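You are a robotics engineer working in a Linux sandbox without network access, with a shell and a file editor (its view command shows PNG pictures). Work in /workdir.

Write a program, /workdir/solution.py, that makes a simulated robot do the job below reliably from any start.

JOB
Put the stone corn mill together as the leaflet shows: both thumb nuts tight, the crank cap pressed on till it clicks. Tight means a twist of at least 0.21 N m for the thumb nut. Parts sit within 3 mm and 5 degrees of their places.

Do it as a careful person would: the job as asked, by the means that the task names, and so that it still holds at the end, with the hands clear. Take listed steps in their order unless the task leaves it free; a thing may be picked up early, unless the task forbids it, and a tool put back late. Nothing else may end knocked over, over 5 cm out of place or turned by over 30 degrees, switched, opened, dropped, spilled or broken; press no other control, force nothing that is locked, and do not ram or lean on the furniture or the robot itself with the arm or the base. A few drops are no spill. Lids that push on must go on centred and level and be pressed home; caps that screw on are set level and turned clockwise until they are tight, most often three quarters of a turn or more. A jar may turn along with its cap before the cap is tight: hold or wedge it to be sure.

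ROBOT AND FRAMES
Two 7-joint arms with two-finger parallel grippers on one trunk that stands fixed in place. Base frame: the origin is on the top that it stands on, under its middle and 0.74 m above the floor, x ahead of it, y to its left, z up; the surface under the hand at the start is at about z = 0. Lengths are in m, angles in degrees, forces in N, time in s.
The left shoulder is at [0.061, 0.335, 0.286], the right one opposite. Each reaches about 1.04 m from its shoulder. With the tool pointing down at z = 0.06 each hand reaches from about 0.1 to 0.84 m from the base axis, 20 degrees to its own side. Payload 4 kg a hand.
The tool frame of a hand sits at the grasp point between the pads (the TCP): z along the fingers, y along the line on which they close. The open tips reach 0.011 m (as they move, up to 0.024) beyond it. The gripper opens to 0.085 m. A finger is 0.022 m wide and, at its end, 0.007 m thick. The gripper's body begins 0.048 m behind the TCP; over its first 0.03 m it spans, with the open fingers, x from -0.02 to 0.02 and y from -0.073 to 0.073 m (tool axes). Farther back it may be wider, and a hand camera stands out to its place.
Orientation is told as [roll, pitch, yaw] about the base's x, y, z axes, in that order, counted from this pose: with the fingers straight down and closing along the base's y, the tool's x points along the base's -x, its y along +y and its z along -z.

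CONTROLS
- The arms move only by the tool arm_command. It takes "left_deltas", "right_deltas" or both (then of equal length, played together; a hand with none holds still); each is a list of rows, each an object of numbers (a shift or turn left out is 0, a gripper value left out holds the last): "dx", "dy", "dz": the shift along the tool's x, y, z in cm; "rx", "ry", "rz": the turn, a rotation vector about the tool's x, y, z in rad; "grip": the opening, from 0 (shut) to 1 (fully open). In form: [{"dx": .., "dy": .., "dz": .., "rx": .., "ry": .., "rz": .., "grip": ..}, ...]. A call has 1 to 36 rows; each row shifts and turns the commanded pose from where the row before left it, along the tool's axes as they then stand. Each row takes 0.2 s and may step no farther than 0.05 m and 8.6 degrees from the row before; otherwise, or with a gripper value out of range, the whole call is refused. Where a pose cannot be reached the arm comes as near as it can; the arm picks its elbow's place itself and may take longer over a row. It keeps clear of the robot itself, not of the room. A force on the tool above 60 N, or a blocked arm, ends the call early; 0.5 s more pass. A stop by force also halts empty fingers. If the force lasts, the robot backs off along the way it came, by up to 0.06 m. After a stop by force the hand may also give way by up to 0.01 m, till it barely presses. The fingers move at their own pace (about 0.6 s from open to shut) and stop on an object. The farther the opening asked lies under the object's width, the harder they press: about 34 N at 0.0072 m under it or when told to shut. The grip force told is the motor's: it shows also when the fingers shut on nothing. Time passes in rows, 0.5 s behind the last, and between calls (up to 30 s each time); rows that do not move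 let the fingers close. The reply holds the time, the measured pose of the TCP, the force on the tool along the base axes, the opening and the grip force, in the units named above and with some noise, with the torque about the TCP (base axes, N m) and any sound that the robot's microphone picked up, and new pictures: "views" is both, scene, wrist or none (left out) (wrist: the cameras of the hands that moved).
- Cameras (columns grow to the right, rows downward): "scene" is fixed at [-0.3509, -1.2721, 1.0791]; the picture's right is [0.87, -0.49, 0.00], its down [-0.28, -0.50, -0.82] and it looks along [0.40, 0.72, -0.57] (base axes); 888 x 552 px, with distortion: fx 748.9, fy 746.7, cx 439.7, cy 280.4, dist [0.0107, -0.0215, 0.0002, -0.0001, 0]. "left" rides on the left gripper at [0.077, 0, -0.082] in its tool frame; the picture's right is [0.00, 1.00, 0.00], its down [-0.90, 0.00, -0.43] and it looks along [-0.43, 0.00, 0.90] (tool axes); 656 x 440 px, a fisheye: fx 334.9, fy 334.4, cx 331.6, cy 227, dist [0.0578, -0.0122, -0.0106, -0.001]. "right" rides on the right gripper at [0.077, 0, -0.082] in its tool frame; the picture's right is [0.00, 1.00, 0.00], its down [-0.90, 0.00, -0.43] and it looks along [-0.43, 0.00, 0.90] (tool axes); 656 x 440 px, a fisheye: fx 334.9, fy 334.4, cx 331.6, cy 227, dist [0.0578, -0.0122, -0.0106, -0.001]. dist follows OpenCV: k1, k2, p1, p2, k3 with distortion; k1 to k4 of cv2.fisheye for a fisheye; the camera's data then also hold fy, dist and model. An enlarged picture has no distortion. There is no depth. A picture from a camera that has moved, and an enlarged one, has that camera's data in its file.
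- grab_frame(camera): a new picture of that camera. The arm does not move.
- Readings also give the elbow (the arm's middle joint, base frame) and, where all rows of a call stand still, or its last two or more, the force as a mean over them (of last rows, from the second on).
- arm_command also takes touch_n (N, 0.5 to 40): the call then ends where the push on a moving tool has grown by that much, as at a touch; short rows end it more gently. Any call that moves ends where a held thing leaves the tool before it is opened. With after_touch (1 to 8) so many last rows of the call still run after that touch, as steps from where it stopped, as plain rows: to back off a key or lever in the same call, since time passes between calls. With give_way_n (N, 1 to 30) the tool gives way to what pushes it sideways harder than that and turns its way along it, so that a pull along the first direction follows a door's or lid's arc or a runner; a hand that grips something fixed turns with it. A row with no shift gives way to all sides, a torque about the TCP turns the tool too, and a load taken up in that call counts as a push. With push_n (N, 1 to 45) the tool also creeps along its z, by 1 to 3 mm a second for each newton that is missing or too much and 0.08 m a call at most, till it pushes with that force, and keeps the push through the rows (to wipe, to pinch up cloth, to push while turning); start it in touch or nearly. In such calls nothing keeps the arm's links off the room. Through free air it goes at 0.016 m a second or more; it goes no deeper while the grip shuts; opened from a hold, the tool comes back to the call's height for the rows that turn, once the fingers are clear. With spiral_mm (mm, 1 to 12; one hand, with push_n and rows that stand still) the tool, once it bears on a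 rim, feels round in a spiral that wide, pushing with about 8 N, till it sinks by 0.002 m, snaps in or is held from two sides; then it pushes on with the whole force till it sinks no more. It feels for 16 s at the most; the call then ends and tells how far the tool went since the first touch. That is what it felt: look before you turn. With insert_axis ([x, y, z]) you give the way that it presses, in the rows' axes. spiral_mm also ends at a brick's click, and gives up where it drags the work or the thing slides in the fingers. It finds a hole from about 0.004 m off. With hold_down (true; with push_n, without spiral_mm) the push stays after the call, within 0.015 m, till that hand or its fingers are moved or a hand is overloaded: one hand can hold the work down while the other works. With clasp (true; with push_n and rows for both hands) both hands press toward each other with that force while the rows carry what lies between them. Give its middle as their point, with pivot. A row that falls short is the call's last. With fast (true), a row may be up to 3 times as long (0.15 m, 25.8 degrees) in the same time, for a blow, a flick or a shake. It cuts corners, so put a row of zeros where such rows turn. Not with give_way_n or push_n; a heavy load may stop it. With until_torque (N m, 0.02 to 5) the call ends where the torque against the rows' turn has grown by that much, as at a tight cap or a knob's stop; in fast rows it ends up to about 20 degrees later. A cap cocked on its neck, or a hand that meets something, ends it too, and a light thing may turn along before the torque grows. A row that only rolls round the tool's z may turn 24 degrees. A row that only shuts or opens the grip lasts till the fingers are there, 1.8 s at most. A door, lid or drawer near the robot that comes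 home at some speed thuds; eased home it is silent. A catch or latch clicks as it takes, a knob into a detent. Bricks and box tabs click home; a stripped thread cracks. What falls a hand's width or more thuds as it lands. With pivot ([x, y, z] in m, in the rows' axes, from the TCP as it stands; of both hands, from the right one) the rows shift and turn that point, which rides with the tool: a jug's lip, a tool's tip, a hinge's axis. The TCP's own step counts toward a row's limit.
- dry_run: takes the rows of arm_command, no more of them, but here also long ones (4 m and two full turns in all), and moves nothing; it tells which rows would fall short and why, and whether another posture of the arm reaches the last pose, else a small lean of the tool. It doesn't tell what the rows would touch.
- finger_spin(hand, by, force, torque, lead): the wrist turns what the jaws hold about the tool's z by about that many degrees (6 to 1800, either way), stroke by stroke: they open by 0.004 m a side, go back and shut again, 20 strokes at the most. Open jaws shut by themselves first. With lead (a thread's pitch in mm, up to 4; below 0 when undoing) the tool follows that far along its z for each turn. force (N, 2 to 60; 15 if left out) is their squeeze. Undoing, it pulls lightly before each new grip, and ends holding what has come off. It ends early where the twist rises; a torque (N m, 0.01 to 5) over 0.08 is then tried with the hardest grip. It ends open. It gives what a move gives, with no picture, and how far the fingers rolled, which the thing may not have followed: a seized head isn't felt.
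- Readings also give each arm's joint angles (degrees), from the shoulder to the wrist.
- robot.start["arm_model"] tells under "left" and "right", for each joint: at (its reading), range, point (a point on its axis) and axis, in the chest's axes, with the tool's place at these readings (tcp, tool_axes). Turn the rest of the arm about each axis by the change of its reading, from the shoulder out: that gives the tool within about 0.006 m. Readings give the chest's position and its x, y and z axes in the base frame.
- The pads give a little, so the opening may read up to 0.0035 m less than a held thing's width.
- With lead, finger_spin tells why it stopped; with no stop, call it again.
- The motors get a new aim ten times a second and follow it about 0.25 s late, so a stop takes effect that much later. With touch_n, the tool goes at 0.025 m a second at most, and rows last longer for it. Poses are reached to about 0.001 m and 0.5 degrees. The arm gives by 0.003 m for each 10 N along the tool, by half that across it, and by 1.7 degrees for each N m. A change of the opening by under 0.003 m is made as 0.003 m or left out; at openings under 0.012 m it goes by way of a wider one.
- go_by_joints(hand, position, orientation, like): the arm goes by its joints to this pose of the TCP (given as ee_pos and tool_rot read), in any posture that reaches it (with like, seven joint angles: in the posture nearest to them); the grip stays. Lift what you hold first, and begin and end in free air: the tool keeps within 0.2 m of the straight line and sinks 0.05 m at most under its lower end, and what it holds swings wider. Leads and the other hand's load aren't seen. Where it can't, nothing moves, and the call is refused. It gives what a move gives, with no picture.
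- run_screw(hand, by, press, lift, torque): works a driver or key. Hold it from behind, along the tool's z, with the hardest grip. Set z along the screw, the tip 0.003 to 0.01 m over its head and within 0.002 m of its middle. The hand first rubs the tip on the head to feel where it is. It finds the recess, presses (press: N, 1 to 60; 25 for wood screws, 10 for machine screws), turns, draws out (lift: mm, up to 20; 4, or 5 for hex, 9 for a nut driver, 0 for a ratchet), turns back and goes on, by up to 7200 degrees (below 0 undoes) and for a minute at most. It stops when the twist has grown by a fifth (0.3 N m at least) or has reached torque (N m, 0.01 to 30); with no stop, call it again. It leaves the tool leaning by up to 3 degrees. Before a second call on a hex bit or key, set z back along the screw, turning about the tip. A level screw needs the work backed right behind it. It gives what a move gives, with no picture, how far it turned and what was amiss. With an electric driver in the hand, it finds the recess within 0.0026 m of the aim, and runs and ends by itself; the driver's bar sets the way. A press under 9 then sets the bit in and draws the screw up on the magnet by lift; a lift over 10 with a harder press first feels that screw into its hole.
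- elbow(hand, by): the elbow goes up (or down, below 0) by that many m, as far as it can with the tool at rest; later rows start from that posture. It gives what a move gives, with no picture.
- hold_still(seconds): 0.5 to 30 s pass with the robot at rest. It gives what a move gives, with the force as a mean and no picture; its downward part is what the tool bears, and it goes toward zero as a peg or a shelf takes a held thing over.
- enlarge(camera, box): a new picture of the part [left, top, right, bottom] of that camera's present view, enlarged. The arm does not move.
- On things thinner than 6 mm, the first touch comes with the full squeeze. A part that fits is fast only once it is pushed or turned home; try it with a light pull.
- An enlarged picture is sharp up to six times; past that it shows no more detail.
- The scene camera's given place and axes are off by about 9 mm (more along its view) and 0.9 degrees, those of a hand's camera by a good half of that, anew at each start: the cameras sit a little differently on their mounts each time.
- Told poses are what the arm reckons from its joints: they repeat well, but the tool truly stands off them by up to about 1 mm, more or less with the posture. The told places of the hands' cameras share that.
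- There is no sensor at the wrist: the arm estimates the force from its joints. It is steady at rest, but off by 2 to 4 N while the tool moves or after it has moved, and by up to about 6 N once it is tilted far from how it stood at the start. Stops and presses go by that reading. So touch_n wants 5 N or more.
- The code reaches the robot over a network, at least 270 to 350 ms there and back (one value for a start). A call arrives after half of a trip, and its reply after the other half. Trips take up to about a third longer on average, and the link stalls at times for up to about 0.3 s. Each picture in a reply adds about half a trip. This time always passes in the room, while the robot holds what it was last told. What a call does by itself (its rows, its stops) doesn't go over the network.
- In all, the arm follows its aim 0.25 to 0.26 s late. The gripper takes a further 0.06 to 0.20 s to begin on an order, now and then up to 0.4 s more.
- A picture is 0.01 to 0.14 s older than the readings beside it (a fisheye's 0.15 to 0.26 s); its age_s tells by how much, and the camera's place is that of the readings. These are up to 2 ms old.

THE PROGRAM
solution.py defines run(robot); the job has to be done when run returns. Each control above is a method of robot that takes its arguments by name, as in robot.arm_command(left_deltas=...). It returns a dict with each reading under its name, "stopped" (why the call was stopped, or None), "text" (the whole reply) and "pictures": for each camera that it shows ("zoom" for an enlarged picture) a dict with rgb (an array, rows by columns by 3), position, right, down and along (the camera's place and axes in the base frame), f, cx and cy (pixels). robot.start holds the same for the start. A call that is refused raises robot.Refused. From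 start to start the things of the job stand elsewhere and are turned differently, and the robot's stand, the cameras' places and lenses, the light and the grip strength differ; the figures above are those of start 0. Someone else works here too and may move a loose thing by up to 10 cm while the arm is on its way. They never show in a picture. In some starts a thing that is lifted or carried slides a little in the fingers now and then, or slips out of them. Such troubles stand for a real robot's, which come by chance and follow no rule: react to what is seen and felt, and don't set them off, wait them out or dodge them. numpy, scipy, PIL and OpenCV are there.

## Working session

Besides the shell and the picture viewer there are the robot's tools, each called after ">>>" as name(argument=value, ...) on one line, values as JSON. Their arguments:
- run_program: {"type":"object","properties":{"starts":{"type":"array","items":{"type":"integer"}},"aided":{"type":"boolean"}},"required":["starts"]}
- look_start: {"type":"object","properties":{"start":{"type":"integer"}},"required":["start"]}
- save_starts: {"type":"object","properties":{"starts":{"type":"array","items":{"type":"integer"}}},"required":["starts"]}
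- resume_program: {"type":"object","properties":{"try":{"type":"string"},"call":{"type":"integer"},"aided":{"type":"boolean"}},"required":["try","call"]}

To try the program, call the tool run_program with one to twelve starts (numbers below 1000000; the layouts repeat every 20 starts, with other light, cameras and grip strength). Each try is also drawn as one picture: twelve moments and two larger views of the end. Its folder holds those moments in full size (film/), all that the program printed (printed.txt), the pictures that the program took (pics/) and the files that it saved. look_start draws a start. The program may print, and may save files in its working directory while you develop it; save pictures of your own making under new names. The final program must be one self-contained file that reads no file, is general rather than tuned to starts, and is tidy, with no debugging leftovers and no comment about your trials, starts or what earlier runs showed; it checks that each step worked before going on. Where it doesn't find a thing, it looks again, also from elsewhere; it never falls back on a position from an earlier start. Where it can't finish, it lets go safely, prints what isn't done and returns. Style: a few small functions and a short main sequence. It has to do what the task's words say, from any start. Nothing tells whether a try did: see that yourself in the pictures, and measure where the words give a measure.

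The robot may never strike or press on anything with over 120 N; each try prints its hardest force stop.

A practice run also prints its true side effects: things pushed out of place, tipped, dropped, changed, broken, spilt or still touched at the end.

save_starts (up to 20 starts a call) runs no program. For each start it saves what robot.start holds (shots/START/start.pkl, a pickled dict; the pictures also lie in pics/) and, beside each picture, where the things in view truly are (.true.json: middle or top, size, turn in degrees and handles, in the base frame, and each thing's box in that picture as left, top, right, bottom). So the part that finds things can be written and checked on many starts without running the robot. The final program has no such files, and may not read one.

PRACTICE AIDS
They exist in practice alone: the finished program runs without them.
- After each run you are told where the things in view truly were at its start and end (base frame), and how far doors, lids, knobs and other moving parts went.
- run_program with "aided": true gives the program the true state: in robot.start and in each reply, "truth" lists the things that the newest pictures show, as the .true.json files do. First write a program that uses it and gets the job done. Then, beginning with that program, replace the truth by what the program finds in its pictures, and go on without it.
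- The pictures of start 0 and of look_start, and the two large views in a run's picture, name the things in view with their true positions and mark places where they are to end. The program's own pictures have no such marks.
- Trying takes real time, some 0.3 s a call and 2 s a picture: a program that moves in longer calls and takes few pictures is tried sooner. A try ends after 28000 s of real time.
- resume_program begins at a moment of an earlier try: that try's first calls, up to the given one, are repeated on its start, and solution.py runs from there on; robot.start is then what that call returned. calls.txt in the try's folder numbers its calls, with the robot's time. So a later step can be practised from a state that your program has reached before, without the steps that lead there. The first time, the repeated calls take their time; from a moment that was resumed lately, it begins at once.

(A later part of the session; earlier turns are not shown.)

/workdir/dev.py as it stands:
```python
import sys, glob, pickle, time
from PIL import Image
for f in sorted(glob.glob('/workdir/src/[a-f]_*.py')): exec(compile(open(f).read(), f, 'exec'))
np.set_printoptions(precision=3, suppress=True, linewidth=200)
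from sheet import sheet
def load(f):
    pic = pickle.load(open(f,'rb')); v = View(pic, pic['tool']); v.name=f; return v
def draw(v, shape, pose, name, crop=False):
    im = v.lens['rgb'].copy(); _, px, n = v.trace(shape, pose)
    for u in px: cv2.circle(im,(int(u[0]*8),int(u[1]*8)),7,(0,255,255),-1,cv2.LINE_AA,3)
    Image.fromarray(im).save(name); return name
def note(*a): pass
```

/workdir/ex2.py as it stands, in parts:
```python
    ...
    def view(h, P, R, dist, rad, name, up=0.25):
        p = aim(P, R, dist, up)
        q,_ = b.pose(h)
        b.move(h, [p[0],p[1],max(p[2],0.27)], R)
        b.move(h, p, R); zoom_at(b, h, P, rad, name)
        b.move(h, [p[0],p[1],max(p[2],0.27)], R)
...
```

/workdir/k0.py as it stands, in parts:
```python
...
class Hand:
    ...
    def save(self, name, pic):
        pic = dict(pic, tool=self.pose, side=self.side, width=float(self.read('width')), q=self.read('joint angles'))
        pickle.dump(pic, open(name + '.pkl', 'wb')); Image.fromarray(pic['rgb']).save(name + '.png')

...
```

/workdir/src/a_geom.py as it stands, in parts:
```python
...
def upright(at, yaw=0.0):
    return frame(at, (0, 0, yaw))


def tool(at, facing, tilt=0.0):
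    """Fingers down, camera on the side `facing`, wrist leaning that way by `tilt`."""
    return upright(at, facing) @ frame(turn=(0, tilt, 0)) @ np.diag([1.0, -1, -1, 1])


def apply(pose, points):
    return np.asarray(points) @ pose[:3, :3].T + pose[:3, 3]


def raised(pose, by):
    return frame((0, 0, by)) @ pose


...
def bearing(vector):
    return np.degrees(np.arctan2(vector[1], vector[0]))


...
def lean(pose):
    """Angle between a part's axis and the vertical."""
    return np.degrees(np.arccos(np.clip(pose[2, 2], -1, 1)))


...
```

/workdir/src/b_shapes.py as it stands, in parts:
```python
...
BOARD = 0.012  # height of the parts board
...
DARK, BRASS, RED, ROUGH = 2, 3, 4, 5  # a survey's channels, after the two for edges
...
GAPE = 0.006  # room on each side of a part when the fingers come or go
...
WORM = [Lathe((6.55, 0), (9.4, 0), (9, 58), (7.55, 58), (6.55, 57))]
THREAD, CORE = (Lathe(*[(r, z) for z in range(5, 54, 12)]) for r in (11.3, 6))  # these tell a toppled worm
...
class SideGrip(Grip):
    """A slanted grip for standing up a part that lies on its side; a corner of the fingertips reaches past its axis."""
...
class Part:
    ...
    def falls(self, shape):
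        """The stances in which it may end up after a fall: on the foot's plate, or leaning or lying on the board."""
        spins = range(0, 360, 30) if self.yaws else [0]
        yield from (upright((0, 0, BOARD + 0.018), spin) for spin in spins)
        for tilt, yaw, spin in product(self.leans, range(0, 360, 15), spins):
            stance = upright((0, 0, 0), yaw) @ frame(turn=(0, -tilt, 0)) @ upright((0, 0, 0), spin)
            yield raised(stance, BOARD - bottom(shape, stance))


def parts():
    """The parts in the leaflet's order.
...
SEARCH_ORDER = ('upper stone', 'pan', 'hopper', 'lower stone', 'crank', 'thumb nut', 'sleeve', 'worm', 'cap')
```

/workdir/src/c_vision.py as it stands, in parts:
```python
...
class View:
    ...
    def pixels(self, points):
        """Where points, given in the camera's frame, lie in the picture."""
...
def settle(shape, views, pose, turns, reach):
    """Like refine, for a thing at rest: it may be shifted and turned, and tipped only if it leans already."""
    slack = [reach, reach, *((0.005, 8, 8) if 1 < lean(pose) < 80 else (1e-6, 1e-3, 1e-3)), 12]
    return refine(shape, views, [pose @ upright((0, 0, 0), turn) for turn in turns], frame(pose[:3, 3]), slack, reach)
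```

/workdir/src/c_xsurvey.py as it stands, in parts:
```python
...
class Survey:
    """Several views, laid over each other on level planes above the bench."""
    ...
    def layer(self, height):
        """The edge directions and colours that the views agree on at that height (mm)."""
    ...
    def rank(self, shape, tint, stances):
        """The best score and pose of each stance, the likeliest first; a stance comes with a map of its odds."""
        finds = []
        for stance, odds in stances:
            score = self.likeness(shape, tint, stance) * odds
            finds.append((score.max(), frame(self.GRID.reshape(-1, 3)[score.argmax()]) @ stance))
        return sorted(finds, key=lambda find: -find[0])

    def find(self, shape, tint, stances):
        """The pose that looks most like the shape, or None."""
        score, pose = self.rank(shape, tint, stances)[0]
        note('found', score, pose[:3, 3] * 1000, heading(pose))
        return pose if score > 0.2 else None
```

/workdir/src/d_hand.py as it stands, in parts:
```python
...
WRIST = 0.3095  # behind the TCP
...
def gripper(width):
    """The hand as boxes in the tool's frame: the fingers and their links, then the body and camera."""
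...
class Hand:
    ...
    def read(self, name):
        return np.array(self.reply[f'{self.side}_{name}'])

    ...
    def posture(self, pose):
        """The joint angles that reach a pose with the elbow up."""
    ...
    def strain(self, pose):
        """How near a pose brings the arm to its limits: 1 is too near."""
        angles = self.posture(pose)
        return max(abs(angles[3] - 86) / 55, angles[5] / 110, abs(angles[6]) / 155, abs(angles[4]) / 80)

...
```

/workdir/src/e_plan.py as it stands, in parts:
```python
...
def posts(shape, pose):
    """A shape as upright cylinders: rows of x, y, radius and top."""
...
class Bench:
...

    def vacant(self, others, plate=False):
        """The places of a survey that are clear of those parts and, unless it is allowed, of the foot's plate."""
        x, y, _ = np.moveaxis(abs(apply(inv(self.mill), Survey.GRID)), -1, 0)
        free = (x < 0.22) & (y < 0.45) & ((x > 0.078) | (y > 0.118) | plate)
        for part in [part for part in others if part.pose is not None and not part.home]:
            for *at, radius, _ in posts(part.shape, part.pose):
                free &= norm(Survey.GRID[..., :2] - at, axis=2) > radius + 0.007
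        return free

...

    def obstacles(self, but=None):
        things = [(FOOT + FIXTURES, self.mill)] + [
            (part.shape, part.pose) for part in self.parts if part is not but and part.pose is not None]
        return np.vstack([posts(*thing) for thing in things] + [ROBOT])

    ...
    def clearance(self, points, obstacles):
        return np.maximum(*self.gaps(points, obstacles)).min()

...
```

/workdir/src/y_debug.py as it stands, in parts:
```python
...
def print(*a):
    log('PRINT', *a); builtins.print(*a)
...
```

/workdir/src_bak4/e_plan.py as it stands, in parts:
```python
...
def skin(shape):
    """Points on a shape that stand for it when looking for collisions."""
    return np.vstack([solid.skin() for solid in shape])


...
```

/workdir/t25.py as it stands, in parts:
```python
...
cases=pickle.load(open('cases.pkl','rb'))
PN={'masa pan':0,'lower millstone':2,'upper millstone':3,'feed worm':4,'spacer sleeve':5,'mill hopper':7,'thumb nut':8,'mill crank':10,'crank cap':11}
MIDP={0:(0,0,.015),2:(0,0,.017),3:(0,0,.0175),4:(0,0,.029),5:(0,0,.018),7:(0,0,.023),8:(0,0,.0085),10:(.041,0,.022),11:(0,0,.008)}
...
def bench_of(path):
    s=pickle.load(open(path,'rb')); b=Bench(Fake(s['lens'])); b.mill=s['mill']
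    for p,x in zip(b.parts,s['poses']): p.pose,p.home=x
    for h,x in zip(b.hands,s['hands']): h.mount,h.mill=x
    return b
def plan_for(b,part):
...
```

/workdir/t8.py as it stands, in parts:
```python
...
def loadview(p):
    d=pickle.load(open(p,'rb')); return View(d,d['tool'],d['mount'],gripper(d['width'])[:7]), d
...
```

```bash
cd /workdir; cat slips.sh; for r in 020 026 030 034 039; do ls -d runs/${r}_* 2>/dev/null | wc -l; done; grep -h -B1 -A1 "^NOW" runs/0[23]*/log.txt | grep -E "^NOW|PRINT" | head -100; cat t8.py | head -30; cat t24.py
```

```text
#!/bin/bash
for f in runs/$1*/log.txt; do awk -v f=$f '/===== [a-z]/ && !/recover/{p=$2" "$3} /left the tool/{match($0,/row [0-9]+/); r=substr($0,RSTART,RLENGTH); match($0,/p\[[^]]*\]/); print substr(f,6,12), p, r, substr($0,RSTART,RLENGTH)} /^PRINT/ && !/slipped|assembled/{print substr(f,6,12), $0} /^NOW/{print "      ", $0} /in hand/{ if (match($0,/in hand [0-9.]+ \[[^]]*\]/)) { s=substr($0,RSTART,RLENGTH); n=split(s,a,/[][,]/); if (a[4]>3 || a[4]<-3) {match($0,/true-seen \[[^]]*\] tilt [0-9]*/); print substr(f,6,12), p, "SLID", s, substr($0,RSTART,RLENGTH)}}}' $f; done
12
1
1
12
12
PRINT the part slipped out of the fingers
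NOW lower millstone [0.091, 0.003, 0.032] yaw -99.0 tilt 143
NOW upper millstone [0.277, 0.14, 0.03] yaw -90.0 tilt 0
PRINT the lower stone is not where it was
NOW lower millstone [0.098, 0.002, 0.02] yaw -85.0 tilt 162
NOW upper millstone [0.277, 0.14, 0.03] yaw -90.0 tilt 0
PRINT the lower stone is not where it was
NOW lower millstone [0.098, 0.002, 0.02] yaw -83.0 tilt 164
NOW upper millstone [0.277, 0.14, 0.03] yaw -90.0 tilt 0
PRINT the lower stone is not where it was
NOW lower millstone [0.098, 0.002, 0.019] yaw -81.0 tilt 168
NOW upper millstone [0.277, 0.14, 0.03] yaw -90.0 tilt 0
PRINT the part slipped out of the fingers
NOW thumb nut [0.292, -0.355, 0.021] yaw -92.0 tilt 0
NOW thumb nut [0.351, -0.162, 0.021] yaw 30.0 tilt 0
PRINT the part slipped out of the fingers
NOW thumb nut [0.352, -0.281, 0.021] yaw -89.0 tilt 0
NOW thumb nut [0.322, 0.106, 0.136] yaw -5.0 tilt 0
PRINT the part slipped out of the fingers
NOW crank cap [0.325, -0.353, 0.02] yaw -129.0 tilt 0
PRINT the part slipped out of the fingers
NOW feed worm [0.561, -0.013, 0.028] yaw -78.0 tilt 51
PRINT the worm is not where it was
NOW feed worm [0.561, -0.013, 0.028] yaw -78.0 tilt 51
PRINT the worm is not where it was
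NOW feed worm [0.561, -0.013, 0.028] yaw -78.0 tilt 51
PRINT the worm is not where it was
NOW feed worm [0.561, -0.013, 0.028] yaw -78.0 tilt 51
PRINT the lower stone is not in the fingers
NOW lower millstone [0.217, 0.207, 0.029] yaw -106.0 tilt 0
NOW upper millstone [0.179, 0.028, 0.03] yaw -174.0 tilt 0
PRINT the part slipped out of the fingers
NOW masa pan [0.442, 0.255, 0.027] yaw -91.0 tilt 0
PRINT the part slipped out of the fingers
NOW lower millstone [0.278, 0.275, 0.029] yaw -90.0 tilt 0
NOW upper millstone [0.277, 0.14, 0.03] yaw -90.0 tilt 0
PRINT the part slipped out of the fingers
NOW thumb nut [0.372, 0.056, 0.136] yaw 2.0 tilt 0
NOW thumb nut [0.225, -0.188, 0.021] yaw 95.0 tilt 0
PRINT the part slipped out of the fingers
NOW masa pan [0.52, 0.309, 0.027] yaw -162.0 tilt 0
PRINT the part slipped out of the fingers
NOW thumb nut [0.282, -0.337, 0.021] yaw -174.0 tilt 0
NOW thumb nut [0.372, 0.056, 0.136] yaw 67.0 tilt 0
PRINT the part slipped out of the fingers
NOW thumb nut [0.292, -0.355, 0.021] yaw -92.0 tilt 0
NOW thumb nut [0.219, -0.357, 0.021] yaw 86.0 tilt 0
PRINT the part slipped out of the fingers
NOW mill crank [0.249, -0.258, 0.034] yaw -169.0 tilt 0
NOW crank cap [0.207, -0.002, 0.02] yaw -109.0 tilt 0
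PRINT the part slipped out of the fingers
NOW mill crank [0.269, -0.161, 0.034] yaw -173.0 tilt 0
NOW crank cap [0.207, -0.002, 0.02] yaw -109.0 tilt 0
PRINT the part slipped out of the fingers
NOW masa pan [0.479, 0.313, 0.027] yaw 130.0 tilt 0
PRINT the part slipped out of the fingers
NOW lower millstone [0.373, -0.039, 0.083] yaw -8.0 tilt 0
NOW upper millstone [0.248, 0.175, 0.03] yaw -89.0 tilt 0
PRINT the part slipped out of the fingers
NOW feed worm [0.527, -0.009, 0.041] yaw -71.0 tilt 0
PRINT the sleeve is not where it was
NOW spacer sleeve [0.433, 0.169, 0.03] yaw -29.0 tilt 0
NOW spacer sleeve [0.373, 0.056, 0.104] yaw -35.0 tilt 0
PRINT the part slipped out of the fingers
NOW mill crank [0.305, -0.269, 0.034] yaw -88.0 tilt 0
NOW crank cap [0.253, 0.026, 0.02] yaw 15.0 tilt 0
PRINT the crank does not go down
NOW mill crank [0.337, -0.038, 0.234] yaw -180.0 tilt 3
NOW crank cap [0.253, 0.026, 0.02] yaw 15.0 tilt 0
PRINT the lower stone is not where it was
NOW lower millstone [0.305, 0.274, 0.029] yaw 150.0 tilt 0
NOW upper millstone [0.227, 0.14, 0.03] yaw -90.0 tilt 0
PRINT the hopper is not where it was
NOW mill hopper [0.433, -0.18, 0.035] yaw -91.0 tilt 0
PRINT the part slipped out of the fingers
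NOW mill hopper [0.379, -0.253, 0.035] yaw -90.0 tilt 0
PRINT the thumb nut is not in the fingers
NOW thumb nut [0.263, -0.371, 0.021] yaw -57.0 tilt 0
NOW thumb nut [0.372, 0.056, 0.136] yaw -35.0 tilt 0
PRINT the part slipped out of the fingers
NOW thumb nut [0.374, -0.283, 0.021] yaw -102.0 tilt 0
NOW thumb nut [0.372, 0.056, 0.136] yaw -35.0 tilt 0
PRINT the cap did not click
NOW crank cap [0.386, -0.027, 0.193] yaw 19.0 tilt 31
PRINT the cap was not found
NOW crank cap [0.388, -0.023, 0.144] yaw -105.0 tilt 143
PRINT the cap is not where it was
NOW crank cap [0.388, -0.023, 0.144] yaw -105.0 tilt 143
PRINT the cap is not where it was
NOW crank cap [0.388, -0.023, 0.144] yaw -105.0 tilt 143
PRINT the crank does not go down
NOW mill crank [0.331, -0.04, 0.229] yaw -178.0 tilt 1
NOW crank cap [0.229, -0.338, 0.02] yaw -74.0 tilt 0
PRINT the part slipped out of the fingers
NOW thumb nut [0.31, -0.332, 0.021] yaw -30.0 tilt 0
NOW thumb nut [0.246, -0.28, 0.021] yaw -176.0 tilt 0
PRINT the part slipped out of the fingers
NOW thumb nut [0.31, -0.332, 0.021] yaw -30.0 tilt 0
NOW thumb nut [0.247, -0.28, 0.021] yaw -170.0 tilt 0
PRINT the part slipped out of the fingers
from dev import *
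import glob, pickle, sys, collections
from multiprocessing import Pool
np.set_printoptions(precision=1, suppress=True, linewidth=200)
NAMES = {'PAN': 'masa pan', 'SPINDLE': 'mill spindle', 'HEAD': 'mill spindle', 'LOWER': 'lower millstone', 'UPPER': 'upper millstone', 'WORM': 'feed worm', 'SLEEVE': 'spacer sleeve', 'HOPPER': 'mill hopper', 'NUT': 'thumb nut', 'CRANK': 'mill crank', 'CAP': 'crank cap'}
MID = {'PAN': 15, 'SPINDLE': 84.5, 'HEAD': 84.5, 'LOWER': 17, 'UPPER': 17.5, 'WORM': 29, 'SLEEVE': 18, 'HOPPER': 23, 'NUT': 8.5, 'CRANK': 22, 'CAP': 8}
def loadview(p):
    d=pickle.load(open(p,'rb')); return View(d,d['tool'],d['mount'],gripper(d['width'])[:7]), d
SL=[[0.002, 0.0005, 0.003, 1, 4, 3],[0.001, 0.0005, 0.003, 1, 4, 3],[0.0006, 0.0005, 0.003, 1, 4, 3],[0.001, 0.0005, 0.0015, 1, 4, 3]]
def job(f):
    F=pickle.load(open(f,'rb')); v,d=loadview(f.replace('/f','/v')); name=F['shape'][0]; shape=globals()[name]
    ts=[t for t in d['truth'] if t['name']==NAMES[name]]
    if not ts: return None
    def err(p):
        mid = apply(p, (0.041 * (name == 'CRANK'), 0, MID[name] / 1000)); return min((t['centre']-mid for t in ts),key=norm)*1000
    G=F['guesses'][:4]
    return f,name,err(G[0]),[[(err(p),q) for p,q in [refine(shape,v,[g],F['axes'],s,0.005) for g in G]] for s in SL]
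if __name__=='__main__':
    files=[]
    for run in sorted(glob.glob('runs/019*')+glob.glob('runs/020*')+glob.glob('runs/022*')):
        L=open(run+'/log.txt').read().split('\n'); first=False
        for l in L:
            if "'grip': 0.0" in l: first=True
            if 'in hand' in l and first: files.append(run+'/f'+l.split('(o')[1][:3]+'.pkl'); first=False
    print(len(files)); R=[r for r in Pool(2).map(job,files) if r]; pickle.dump(R,open('/tmp/inhand.pkl','wb'))
from t23 import *
class Helix(Lathe):
    def edges(self, eye):
        a=np.linspace(0,8*np.pi,160)
        yield np.stack([0.0112*np.cos(a),0.0112*np.sin(a)*HAND,0.005+0.048*a/(8*np.pi)],1), np.stack([-np.sin(a),np.cos(a)*HAND,0*a+0.17],1)
def job(a):
    global HAND
    i,mode=a
    c=cases[i]; s=pickle.load(open(c['state'],'rb')); views=[loadview(p)[0] for p in c['views']]
    part=parts()[4]; sv=Survey(views); free=mask(sv,s,'worm')
    HAND=-1 if mode=='left' else 1
    shape=WORM+([Lathe(*[p for z in (5,17,29,41,53) for p in ((9,z-.1),(11.3,z),(9,z+.1))][1::3])] if mode=='ribs' else [Helix((0,0),(1,0),(1,1))])
    out=f'case {i} {mode}\n'
    for tint in ((),(4,COL)):
        R=[]
        for st in part.falls():
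            st=frame(-apply(st,(0,0,.029))*(1,1,0)+(0,0,0.002))@st
            sc=sv.likeness(shape,tint,st)*free
            R.append((sc.max(), frame(sv.GRID.reshape(-1,3)[sc.argmax()])@st))
        R.sort(key=lambda r:-r[0])
        for sc,p in R[:5]:
            mid=apply(p,(0,0,.029))
            near=sorted(views,key=lambda v:norm((v.tool[:3,3]-mid)[:2]))[:3]
            axes=frame(mid)
            moved=lambda v: axes@frame(v[:3],v[3:])@inv(axes)@p
            v,q=fit(shape,near,lambda v,view:inv(view.tool@view.mount)@moved(v),[0.006]*3+[10]*3,0.006); f=moved(v)
            out+=f"  {sc:.2f} {((mid-c['truth']['centre'])*1000)[:2].round()} {wrap(bearing(p[:3,2])-90-c['truth']['yaw'],180):.0f} q {q:.2f} {((apply(f,(0,0,.029))-c['truth']['centre'])*1000).round()} {wrap(bearing(f[:3,2])-90-c['truth']['yaw'],180):.0f}\n"
        out+='\n'
    return out
if __name__=='__main__':
    for o in Pool(2).imap(job,[(i,m) for i in (4,7) for m in ('ribs','right')]): print(o,end='',flush=True)
```

```bash
cd /workdir; cat > t26.py <<'E'
from t25 import *
ims=[]
for i in (4,7,3):
    c=cases[i]; views=[loadview(p)[0] for p in c['views']]; sv=Survey(views); L=sv.layer(24)
    ce=np.array(c['truth']['centre']); 
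    a=np.hstack([np.dstack([L[...,5]]*3), np.dstack([L[...,2]]*3)])
    v=min(views,key=lambda v:norm((v.tool[:3,3]+(0.04,0,0)-ce)[:2]))
    im=(np.clip(a,0,1)*255).astype('u1')[::-1]
    px=v.pixels(apply(inv(v.tool@v.mount),ce)).astype(int)
    crop=cv2.resize(np.pad(v.lens['rgb'],((60,60),(60,60),(0,0)))[px[1]+10:px[1]+110,px[0]+10:px[0]+110],(315,315))
    ims.append(np.hstack([im,crop]))
Image.fromarray(np.vstack(ims)).save('v/worm.png')
E
OMP_NUM_THREADS=1 python3 t26.py
```

```text
Traceback (most recent call last):
  File "/workdir/t26.py", line 10, in <module>
    crop=cv2.resize(np.pad(v.lens['rgb'],((60,60),(60,60),(0,0)))[px[1]+10:px[1]+110,px[0]+10:px[0]+110],(315,315))
cv2.error: OpenCV(4.12.0) /io/opencv/modules/imgproc/src/resize.cpp:4208: error: (-215:Assertion failed) !ssize.empty() in function 'resize'
```

View /workdir/v/worm.png

```text
The path /workdir/v/worm.png does not exist. Please provide a valid path.
```

```bash
cd /workdir; cat > t26.py <<'E'
from t25 import *
ims=[]
for i in (4,7,3):
    c=cases[i]; views=[loadview(p)[0] for p in c['views']]; sv=Survey(views); L=sv.layer(24)
    ce=np.array(c['truth']['centre']); 
    a=np.hstack([np.dstack([L[...,5]]*3), np.dstack([L[...,2]]*3)])
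    v=min(views,key=lambda v:norm((v.tool[:3,3]+(0.04,0,0)-ce)[:2]))
    im=(np.clip(a,0,1)*255).astype('u1')[::-1]
    px=np.clip(v.pixels(apply(inv(v.tool@v.mount),ce)).astype(int),0,(655,439)); print(px)
    crop=cv2.resize(np.pad(v.lens['rgb'],((60,60),(60,60),(0,0)))[px[1]+10:px[1]+110,px[0]+10:px[0]+110],(315,315))
    ims.append(np.hstack([im,crop]))
Image.fromarray(np.vstack(ims)).save('v/worm.png')
E
OMP_NUM_THREADS=1 python3 t26.py
```

```text
[329  26]
[301  39]
[347   0]
```

View /workdir/v/worm.png

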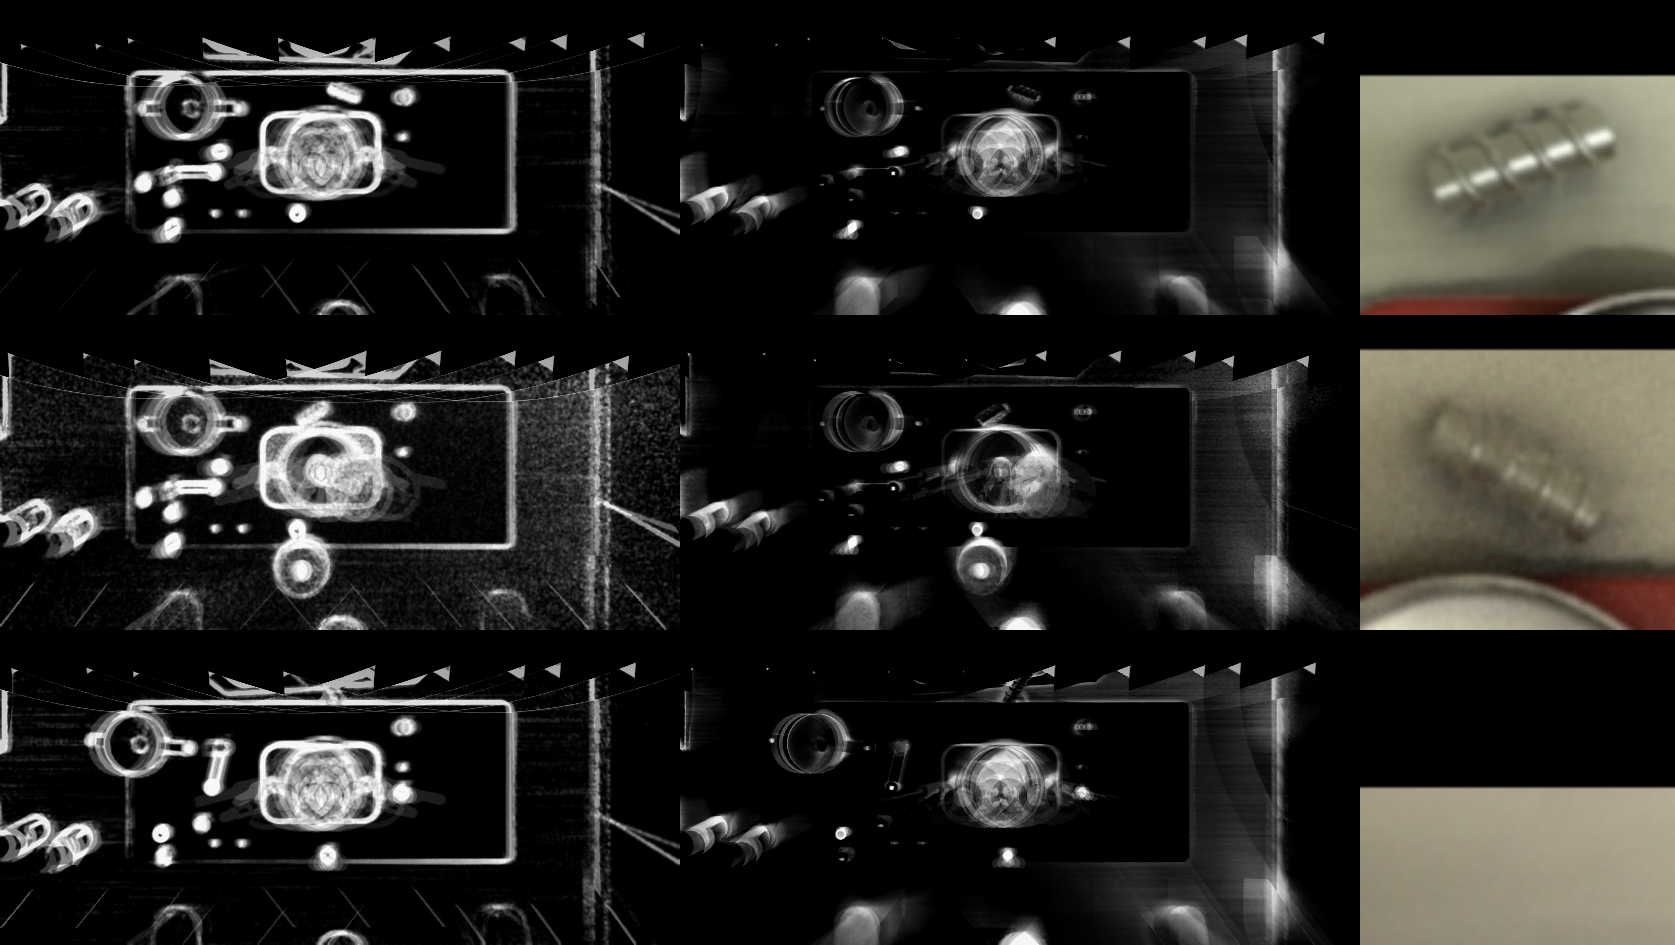

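```bash
cd /workdir; python3 - <<'E'
import re
p='src/e_plan.py'; s=open(p).read()
old=s[s.index("    def vacant(self"):s.index("    def obstacles(self")]
new='''    def within(self, x, y):
        """The places of a survey that lie no farther than that from the foot's middle."""
        return (abs(apply(inv(self.mill), Survey.GRID))[..., :2] < (x, y)).all(2)

    def clear_of(self, others):
        """The places of a survey that are not taken up by those parts."""
        free = self.within(0.22, 0.45)
        for part in [part for part in others if part.pose is not None and not part.home]:
            for *at, radius, _ in posts(part.shape, part.pose):
                free &= norm(Survey.GRID[..., :2] - at, axis=2) > radius + 0.007
        return free

    def identify(self, views):
        """Find the loose parts that stand upright, the easiest to tell first."""
        survey, free, board = Survey(views), self.clear_of([]) & ~self.within(0.078, 0.118), self.within(0.17, 0.395)
        for name in SEARCH_ORDER:
            for part in [part for part in self.parts if part.name == name and not part.home]:
                part.pose = survey.find(part.shape, part.tint, (
                    (upright((0, 0, z), yaw), free * odds) for z, odds in ((BOARD, board), (0, 0.8 * ~board))
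                    for yaw in (range(0, 360, 5) if part.yaws else [0])))
                free &= self.clear_of([part])

    def fallen(self, part, near, views):
        """The likeliest poses of a part that has fallen near that place and does not stand on the board."""
        shape, tint = (WORM + [THREAD], (ROUGH, CORE)) if part.name == 'worm' else (part.shape, part.tint)
        closeness = 1 / (1 + (norm(Survey.GRID[..., :2] - near[:2], axis=2) / 0.15) ** 2)
        floor = self.clear_of([other for other in self.parts if other.name != part.name])
        floor &= self.within(0.145, 0.37) & ~self.within(0.085, 0.125)

        def odds(stance):
            middle = apply(stance, skin(shape))[:, :2].mean(0) / Survey.STEP
            return closeness * (np.roll(floor, -middle.astype(int), (0, 1)) if lean(stance) > 80 else 1)

        finds = []
        for score, pose in Survey(views).rank(shape, tint, ((s, odds(s)) for s in part.falls(shape)))[:12]:
            closest = sorted(views, key=lambda view: norm((view.tool - pose)[:2, 3]))[:4]
            pose, quality = settle(shape, closest, pose, (0,), 0.006)
            finds.append((score * quality ** 2, pose))
            note('fallen', score, quality, pose[:3, 3] * 1000, lean(pose), bearing(pose[:3, 2]))
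        return [pose for _, pose in sorted(finds, key=lambda find: -find[0])[:3]]

'''
s=s.replace(old,new); open(p,'w').write(s)
p='src/b_shapes.py'; s=open(p).read()
s=s.replace("spins = range(0, 360, 30) if self.yaws else [0]","spins = range(0, 360 // len(self.yaws), 30) if self.yaws else [0]")
open(p,'w').write(s)
E
cat > t27.py <<'E'
from t25 import *
import builtins
def note(*a): builtins.print('   ',*[np.round(np.array(x,float),2).tolist() if not isinstance(x,str) else x for x in a])
dev.note=note
def job(i):
    c=cases[i]; b=bench_of(c['state']); views=[loadview(p)[0] for p in c['views']]; t0=time.time()
    k=PN[c['truth']['name']]; part=b.parts[k]; ce=np.array(c['truth']['centre']); part.home=False
    P=b.fallen(part,ce+(0.04,0.03,0),views); pickle.dump(P,open(f'/tmp/fallen{i}.pkl','wb'))
    out=f"case {i} {part.name} tilt {c['truth']['tilt']} {time.time()-t0:.0f}s\n"
    for p in P:
        part.pose=p; out+=f"   lean {lean(p):.0f} dir {bearing(p[:3,2]):.0f} err {(apply(p,MIDP[k])-ce)*1000}\n"
    return out
if __name__=='__main__':
    for o in Pool(2).imap(job,[int(a) for a in sys.argv[1:]]): print(o,end='',flush=True)
E
time OMP_NUM_THREADS=1 timeout 560 python3 t27.py 4 7 12 10 16 17 2>&1 | tail -110
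```

```text
case 4 worm tilt 90 12s
   lean 90 dir -73 err [2.2 9.  0.3]
   lean 90 dir -62 err [ 2.4 10.6  0.3]
   lean 90 dir 104 err [ 5.1 -2.3  0.3]
case 7 worm tilt 90 12s
   lean 90 dir -116 err [5.9 0.9 0.3]
   lean 90 dir 63 err [6.7 1.6 0.3]
   lean 90 dir -106 err [-11.1   5.4   0.3]
case 12 sleeve tilt 90 12s
   lean 90 dir 104 err [1.  0.6 1. ]
   lean 90 dir -76 err [0.9 0.3 1. ]
   lean 90 dir -84 err [2.3 0.8 1. ]
case 10 crank tilt 87 87s
   lean 90 dir 165 err [0.9 0.6 0.6]
   lean 90 dir 164 err [10.9  5.7  0.6]
   lean 90 dir 148 err [21.6  8.4  0.6]
case 16 hopper tilt 30 250s
   lean 15 dir -16 err [12.   2.7 -3.9]
   lean 31 dir 2 err [ 0.4 -1.3 -5.7]
   lean 31 dir -4 err [0.3 1.  0.8]
case 17 hopper tilt 17 248s
   lean 16 dir -0 err [ 1.9  0.8 -1.2]
   lean 13 dir 16 err [ 1.   2.6 -2. ]
   lean 16 dir 1 err [ 2.1  0.8 -1.1]
real	5m47.747s
user	10m10.437s
sys	0m4.122s
```

```bash
cd /workdir; cat > t28.py <<'E'
from t25 import *
for i in (10,12,7,4,16,17):
    c=cases[i]; b=bench_of(c['state']); k=PN[c['truth']['name']]; part=b.parts[k]; part.home=False
    part.pose=pickle.load(open(f'/tmp/fallen{i}.pkl','rb'))[0]
    t0=time.time(); print(i,part.name,plan_for(b,part),time.time()-t0,'rel',(inv(b.mill)@part.pose)[:3,3]*1000)
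    if not part.lying: continue
    grip=part.spare or part.grip
    grip = SideGrip((*grip.at[:2], skin(part.shape)[:, 2].max() * 1000 - 8), grip.width, (40, -40, -50, -60, -70))
    obstacles, points = b.obstacles(but=part), skin(gripper(grip.width / 1000 + 2 * GAPE))
    for hand in b.hands:
        for tilt in (30,40,50,60,-30,-40,-50,-60,-70):
            f=min(grip.facings,key=lambda f:(part.pose@grip.pose(f,tilt))[2,2]); pose=part.pose@grip.pose(f,tilt)
            wr=apply(inv(b.mill)@pose,(0,0,-WRIST))
            print('   ',hand.side,tilt,f,f'lean {180-lean(pose):.0f} strain {hand.strain(pose):.2f} {hand.strain(raised(pose,.22)):.2f} room {b.clearance(apply(pose,points),obstacles)*1000:.0f} low {apply(pose,points)[:,2].min()*1000:.0f}',wr*1000,hand.posture(pose).round())
E
OMP_NUM_THREADS=1 timeout 560 python3 t28.py
```

```text
10 crank no way 2.8933448791503906 rel [ -27.9 -137.8   12.6]
    left 30 90 lean 60 strain 1.07 0.89 room 2 low 18 [-357.2 -132.7  181.8] [  95.   63.    0.   93.   85.   59. -151.]
    left 40 90 lean 50 strain 0.97 0.74 room 3 low 18 [-323.5 -141.8  228.3] [  91.   57.    0.   93.   78.   50. -140.]
    left 50 90 lean 40 strain 0.81 0.60 room -0 low 18 [-282.5 -152.9  268. ] [  87.   54.    0.   90.   65.   42. -124.]
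    left 60 90 lean 30 strain 0.67 0.57 room 1 low 19 [-235.5 -165.6  299.8] [  82.   52.    0.   86.   47.   39. -103.]
    left -30 270 lean 60 strain 1.07 0.89 room 2 low -10 [-357.2 -132.7  181.8] [95. 63.  0. 93. 85. 59. 29.]
    left -40 270 lean 50 strain 0.97 0.74 room 3 low 15 [-323.5 -141.8  228.3] [91. 57.  0. 93. 78. 50. 40.]
    left -50 270 lean 40 strain 0.81 0.56 room -0 low 18 [-282.5 -152.9  268. ] [87. 54.  0. 90. 65. 42. 56.]
    left -60 270 lean 30 strain 0.59 0.65 room 1 low 19 [-235.5 -165.6  299.8] [82. 52.  0. 86. 47. 39. 77.]
    left -70 270 lean 20 strain 0.64 0.73 room 4 low 19 [-183.9 -179.5  322.6] [77. 52.  0. 80. 27. 41. 99.]
    right 30 90 lean 60 strain 1.26 1.19 room 2 low 18 [-357.2 -132.7  181.8] [106.  75.   0. 155.  98.  48. 118.]
    right 40 90 lean 50 strain 1.43 1.12 room 3 low 18 [-323.5 -141.8  228.3] [ 95.  68.   0. 162. 115.  52. 114.]
    right 50 90 lean 40 strain 1.60 1.03 room -0 low 18 [-282.5 -152.9  268. ] [ 78.  58.   0. 165. 128.  55. 122.]
    right 60 90 lean 30 strain 1.71 0.93 room 1 low 19 [-235.5 -165.6  299.8] [ 59.  43.   0. 164. 137.  45. 142.]
    right -30 270 lean 60 strain 1.26 1.19 room 2 low -10 [-357.2 -132.7  181.8] [106.  75.   0. 155.  98.  48. -62.]
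    right -40 270 lean 50 strain 1.43 1.12 room 3 low 15 [-323.5 -141.8  228.3] [ 95.  68.   0. 162. 115.  52. -66.]
    right -50 270 lean 40 strain 1.60 1.03 room -0 low 18 [-282.5 -152.9  268. ] [ 78.  58.   0. 165. 128.  55. -58.]
    right -60 270 lean 30 strain 1.71 0.93 room 1 low 19 [-235.5 -165.6  299.8] [ 59.  43.   0. 164. 137.  45. -38.]
    right -70 270 lean 20 strain 1.75 0.83 room 4 low 19 [-183.9 -179.5  322.6] [ 41.  31.   0. 158. 140.  26. -18.]
12 sleeve no way 1.1315507888793945 rel [101.3 -57.4  10. ]
    left 30 0 lean 60 strain 1.71 1.39 room -5 low 15 [ 26.5 245.  179.4] [  31.   59.    0.  125. -137.   63. -177.]
    left 40 0 lean 50 strain 1.69 1.07 room -5 low 16 [ 34.9 211.1 225.9] [  35.   51.    0.  122. -135.   45.  174.]
    left 50 0 lean 40 strain 1.55 0.63 room -5 low 16 [ 45.1 169.8 265.7] [  39.   46.    0.  117. -124.   28.  158.]
    left 60 0 lean 30 strain 1.06 0.36 room -5 low 16 [ 56.8 122.5 297.5] [ 43.  44.   0. 109. -85.  16. 114.]
    left -30 180 lean 60 strain 1.71 1.39 room -24 low -12 [ 26.5 245.  179.4] [  31.   59.    0.  125. -137.   63.    3.]
    left -40 180 lean 50 strain 1.69 1.07 room -16 low 12 [ 34.9 211.1 225.9] [  35.   51.    0.  122. -135.   45.   -6.]
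    left -50 180 lean 40 strain 1.55 0.67 room -5 low 16 [ 45.1 169.8 265.7] [  39.   46.    0.  117. -124.   28.  -22.]
    left -60 180 lean 30 strain 1.06 0.84 room -5 low 16 [ 56.8 122.5 297.5] [ 43.  44.   0. 109. -85.  16. -66.]
    left -70 180 lean 20 strain 0.81 0.93 room -5 low 16 [ 69.6  70.6 320.3] [  46.   45.    0.   99.  -28.   21. -125.]
    right 30 0 lean 60 strain 1.01 0.95 room -5 low 15 [ 26.5 245.  179.4] [  59.   67.    0.   79.   38.   86. -157.]
    right 40 0 lean 50 strain 1.00 0.90 room -5 low 16 [ 34.9 211.1 225.9] [  57.   60.    0.   86.   35.   76. -155.]
    right 50 0 lean 40 strain 0.98 0.88 room -5 low 16 [ 45.1 169.8 265.7] [  53.   53.    0.   93.   33.   66. -152.]
    right 60 0 lean 30 strain 0.95 0.85 room -5 low 16 [ 56.8 122.5 297.5] [  49.   47.    0.   99.   30.   56. -147.]
    right -30 180 lean 60 strain 0.78 0.95 room -24 low -12 [ 26.5 245.  179.4] [59. 67.  0. 79. 38. 86. 23.]
    right -40 180 lean 50 strain 0.69 0.89 room -16 low 12 [ 34.9 211.1 225.9] [57. 60.  0. 86. 35. 76. 25.]
    right -50 180 lean 40 strain 0.60 0.83 room -5 low 16 [ 45.1 169.8 265.7] [53. 53.  0. 93. 33. 66. 28.]
    right -60 180 lean 30 strain 0.51 0.77 room -5 low 16 [ 56.8 122.5 297.5] [49. 47.  0. 99. 30. 56. 33.]
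    right -70 180 lean 20 strain 0.42 0.71 room -5 low 16 [ 69.6  70.6 320.3] [ 43.  42.   0. 105.  25.  46.  41.]
7 worm no way 0.880281925201416 rel [127.   10.7  11.3]
    left 30 0 lean 60 strain 1.22 1.32 room -14 low 17 [ -20.8 -288.1  180.6] [  66.   89.    0.   19.   46.  112. -128.]
    left 40 0 lean 50 strain 0.90 1.11 room -13 low 17 [  -5.3 -256.8  227.1] [  64.   78.    0.   37.   38.   99. -133.]
    left 50 0 lean 40 strain 0.86 1.00 room -6 low 17 [  13.5 -218.7  266.9] [  61.   70.    0.   48.   32.   88. -134.]
    left 60 0 lean 30 strain 0.85 0.93 room -6 low 17 [  35.1 -175.   298.6] [  58.   64.    0.   58.   26.   77. -131.]
    left -30 180 lean 60 strain 1.22 1.32 room -14 low -11 [ -20.8 -288.1  180.6] [ 66.  89.   0.  19.  46. 112.  52.]
    left -40 180 lean 50 strain 0.90 1.11 room -13 low 13 [  -5.3 -256.8  227.1] [64. 78.  0. 37. 38. 99. 47.]
    left -50 180 lean 40 strain 0.80 1.00 room -6 low 17 [  13.5 -218.7  266.9] [61. 70.  0. 48. 32. 88. 46.]
    left -60 180 lean 30 strain 0.70 0.93 room -6 low 17 [  35.1 -175.   298.6] [58. 64.  0. 58. 26. 77. 49.]
    left -70 180 lean 20 strain 0.61 0.87 room -6 low 17 [  58.8 -127.1  321.5] [53. 58.  0. 65. 19. 67. 54.]
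    right 30 0 lean 60 strain 1.53 1.21 room -14 low 17 [ -20.8 -288.1  180.6] [   0.   60.    0.  134. -123.   67. -167.]
    right 40 0 lean 50 strain 1.56 1.00 room -13 low 17 [  -5.3 -256.8  227.1] [   6.   51.    0.  133. -125.   52. -177.]
    right 50 0 lean 40 strain 1.51 0.70 room -6 low 17 [  13.5 -218.7  266.9] [  12.   44.    0.  129. -121.   36.  170.]
    right 60 0 lean 30 strain 1.26 0.43 room -6 low 17 [  35.1 -175.   298.6] [  18.   40.    0.  122. -101.   21.  143.]
    right -30 180 lean 60 strain 1.53 1.21 room -14 low -11 [ -20.8 -288.1  180.6] [   0.   60.    0.  134. -123.   67.   13.]
    right -40 180 lean 50 strain 1.56 1.00 room -13 low 13 [  -5.3 -256.8  227.1] [   6.   51.    0.  133. -125.   52.    3.]
    right -50 180 lean 40 strain 1.51 0.70 room -6 low 17 [  13.5 -218.7  266.9] [  12.   44.    0.  129. -121.   36.  -10.]
    right -60 180 lean 30 strain 1.26 0.73 room -6 low 17 [  35.1 -175.   298.6] [  18.   40.    0.  122. -101.   21.  -37.]
    right -70 180 lean 20 strain 0.62 0.85 room -6 low 17 [  58.8 -127.1  321.5] [ 24.  39.   0. 115. -49.  17. -94.]
4 worm spare right pick lean 40 strain 0.68 place lean 50 strain 0.86 at [511.8  39.6] 1.0176770687103271 rel [113.8  84.1  11.3]
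    left 30 0 lean 60 strain 1.51 1.51 room -3 low 17 [ 213.4 -234.   180.6] [  49.   96.    0.    3.   30.  136. -145.]
    left 40 0 lean 50 strain 1.51 1.51 room 8 low 17 [ 202.9 -200.7  227.1] [  48.   92.    0.    3.   25.  130. -147.]
    left 50 0 lean 40 strain 1.32 1.51 room 8 low 17 [ 190.3 -160.2  266.9] [  47.   85.    0.   13.   19.  117. -151.]
    left 60 0 lean 30 strain 0.99 1.29 room 7 low 17 [ 175.7 -113.7  298.6] [  45.   70.    0.   42.   14.   95. -154.]
    left -30 180 lean 60 strain 1.51 1.51 room -16 low -11 [ 213.4 -234.   180.6] [ 49.  96.   0.   3.  30. 136.  35.]
    left -40 180 lean 50 strain 1.51 1.51 room 3 low 13 [ 202.9 -200.7  227.1] [ 48.  92.   0.   3.  25. 130.  33.]
    left -50 180 lean 40 strain 1.32 1.51 room 8 low 17 [ 190.3 -160.2  266.9] [ 47.  85.   0.  13.  19. 117.  29.]
    left -60 180 lean 30 strain 0.86 1.29 room 7 low 17 [ 175.7 -113.7  298.6] [45. 70.  0. 42. 14. 95. 26.]
    left -70 180 lean 20 strain 0.71 0.98 room 6 low 17 [159.7 -62.6 321.5] [43. 61.  0. 59. 10. 78. 26.]
    right 30 0 lean 60 strain 0.97 0.82 room -3 low 17 [ 213.4 -234.   180.6] [  6.  64.   0.  88. -66.  69. 150.]
    right 40 0 lean 50 strain 0.93 0.77 room 8 low 17 [ 202.9 -200.7  227.1] [ 10.  58.   0.  90. -61.  60. 143.]
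    right 50 0 lean 40 strain 0.86 0.70 room 8 low 17 [ 190.3 -160.2  266.9] [ 14.  53.   0.  92. -54.  52. 134.]
    right 60 0 lean 30 strain 0.78 0.64 room 7 low 17 [ 175.7 -113.7  298.6] [ 20.  50.   0.  92. -44.  46. 121.]
    right -30 180 lean 60 strain 0.82 0.74 room -16 low -11 [ 213.4 -234.   180.6] [  6.  64.   0.  88. -66.  69. -30.]
    right -40 180 lean 50 strain 0.76 0.69 room 3 low 13 [ 202.9 -200.7  227.1] [ 10.  58.   0.  90. -61.  60. -37.]
    right -50 180 lean 40 strain 0.68 0.66 room 8 low 17 [ 190.3 -160.2  266.9] [ 14.  53.   0.  92. -54.  52. -46.]
    right -60 180 lean 30 strain 0.55 0.64 room 7 low 17 [ 175.7 -113.7  298.6] [ 20.  50.   0.  92. -44.  46. -59.]
    right -70 180 lean 20 strain 0.49 0.65 room 6 low 17 [159.7 -62.6 321.5] [ 26.  48.   0.  90. -30.  43. -76.]
16 hopper proper right pick lean 15 strain 0.58 place lean 0 strain 0.62 at [323.  -89.9] 0.03261399269104004 rel [ 88.1 -47.1  16. ]
17 hopper proper right pick lean 16 strain 0.58 place lean 0 strain 0.48 at [323.  -89.9] 0.03204989433288574 rel [ 87.4 -51.6  13.7]
```

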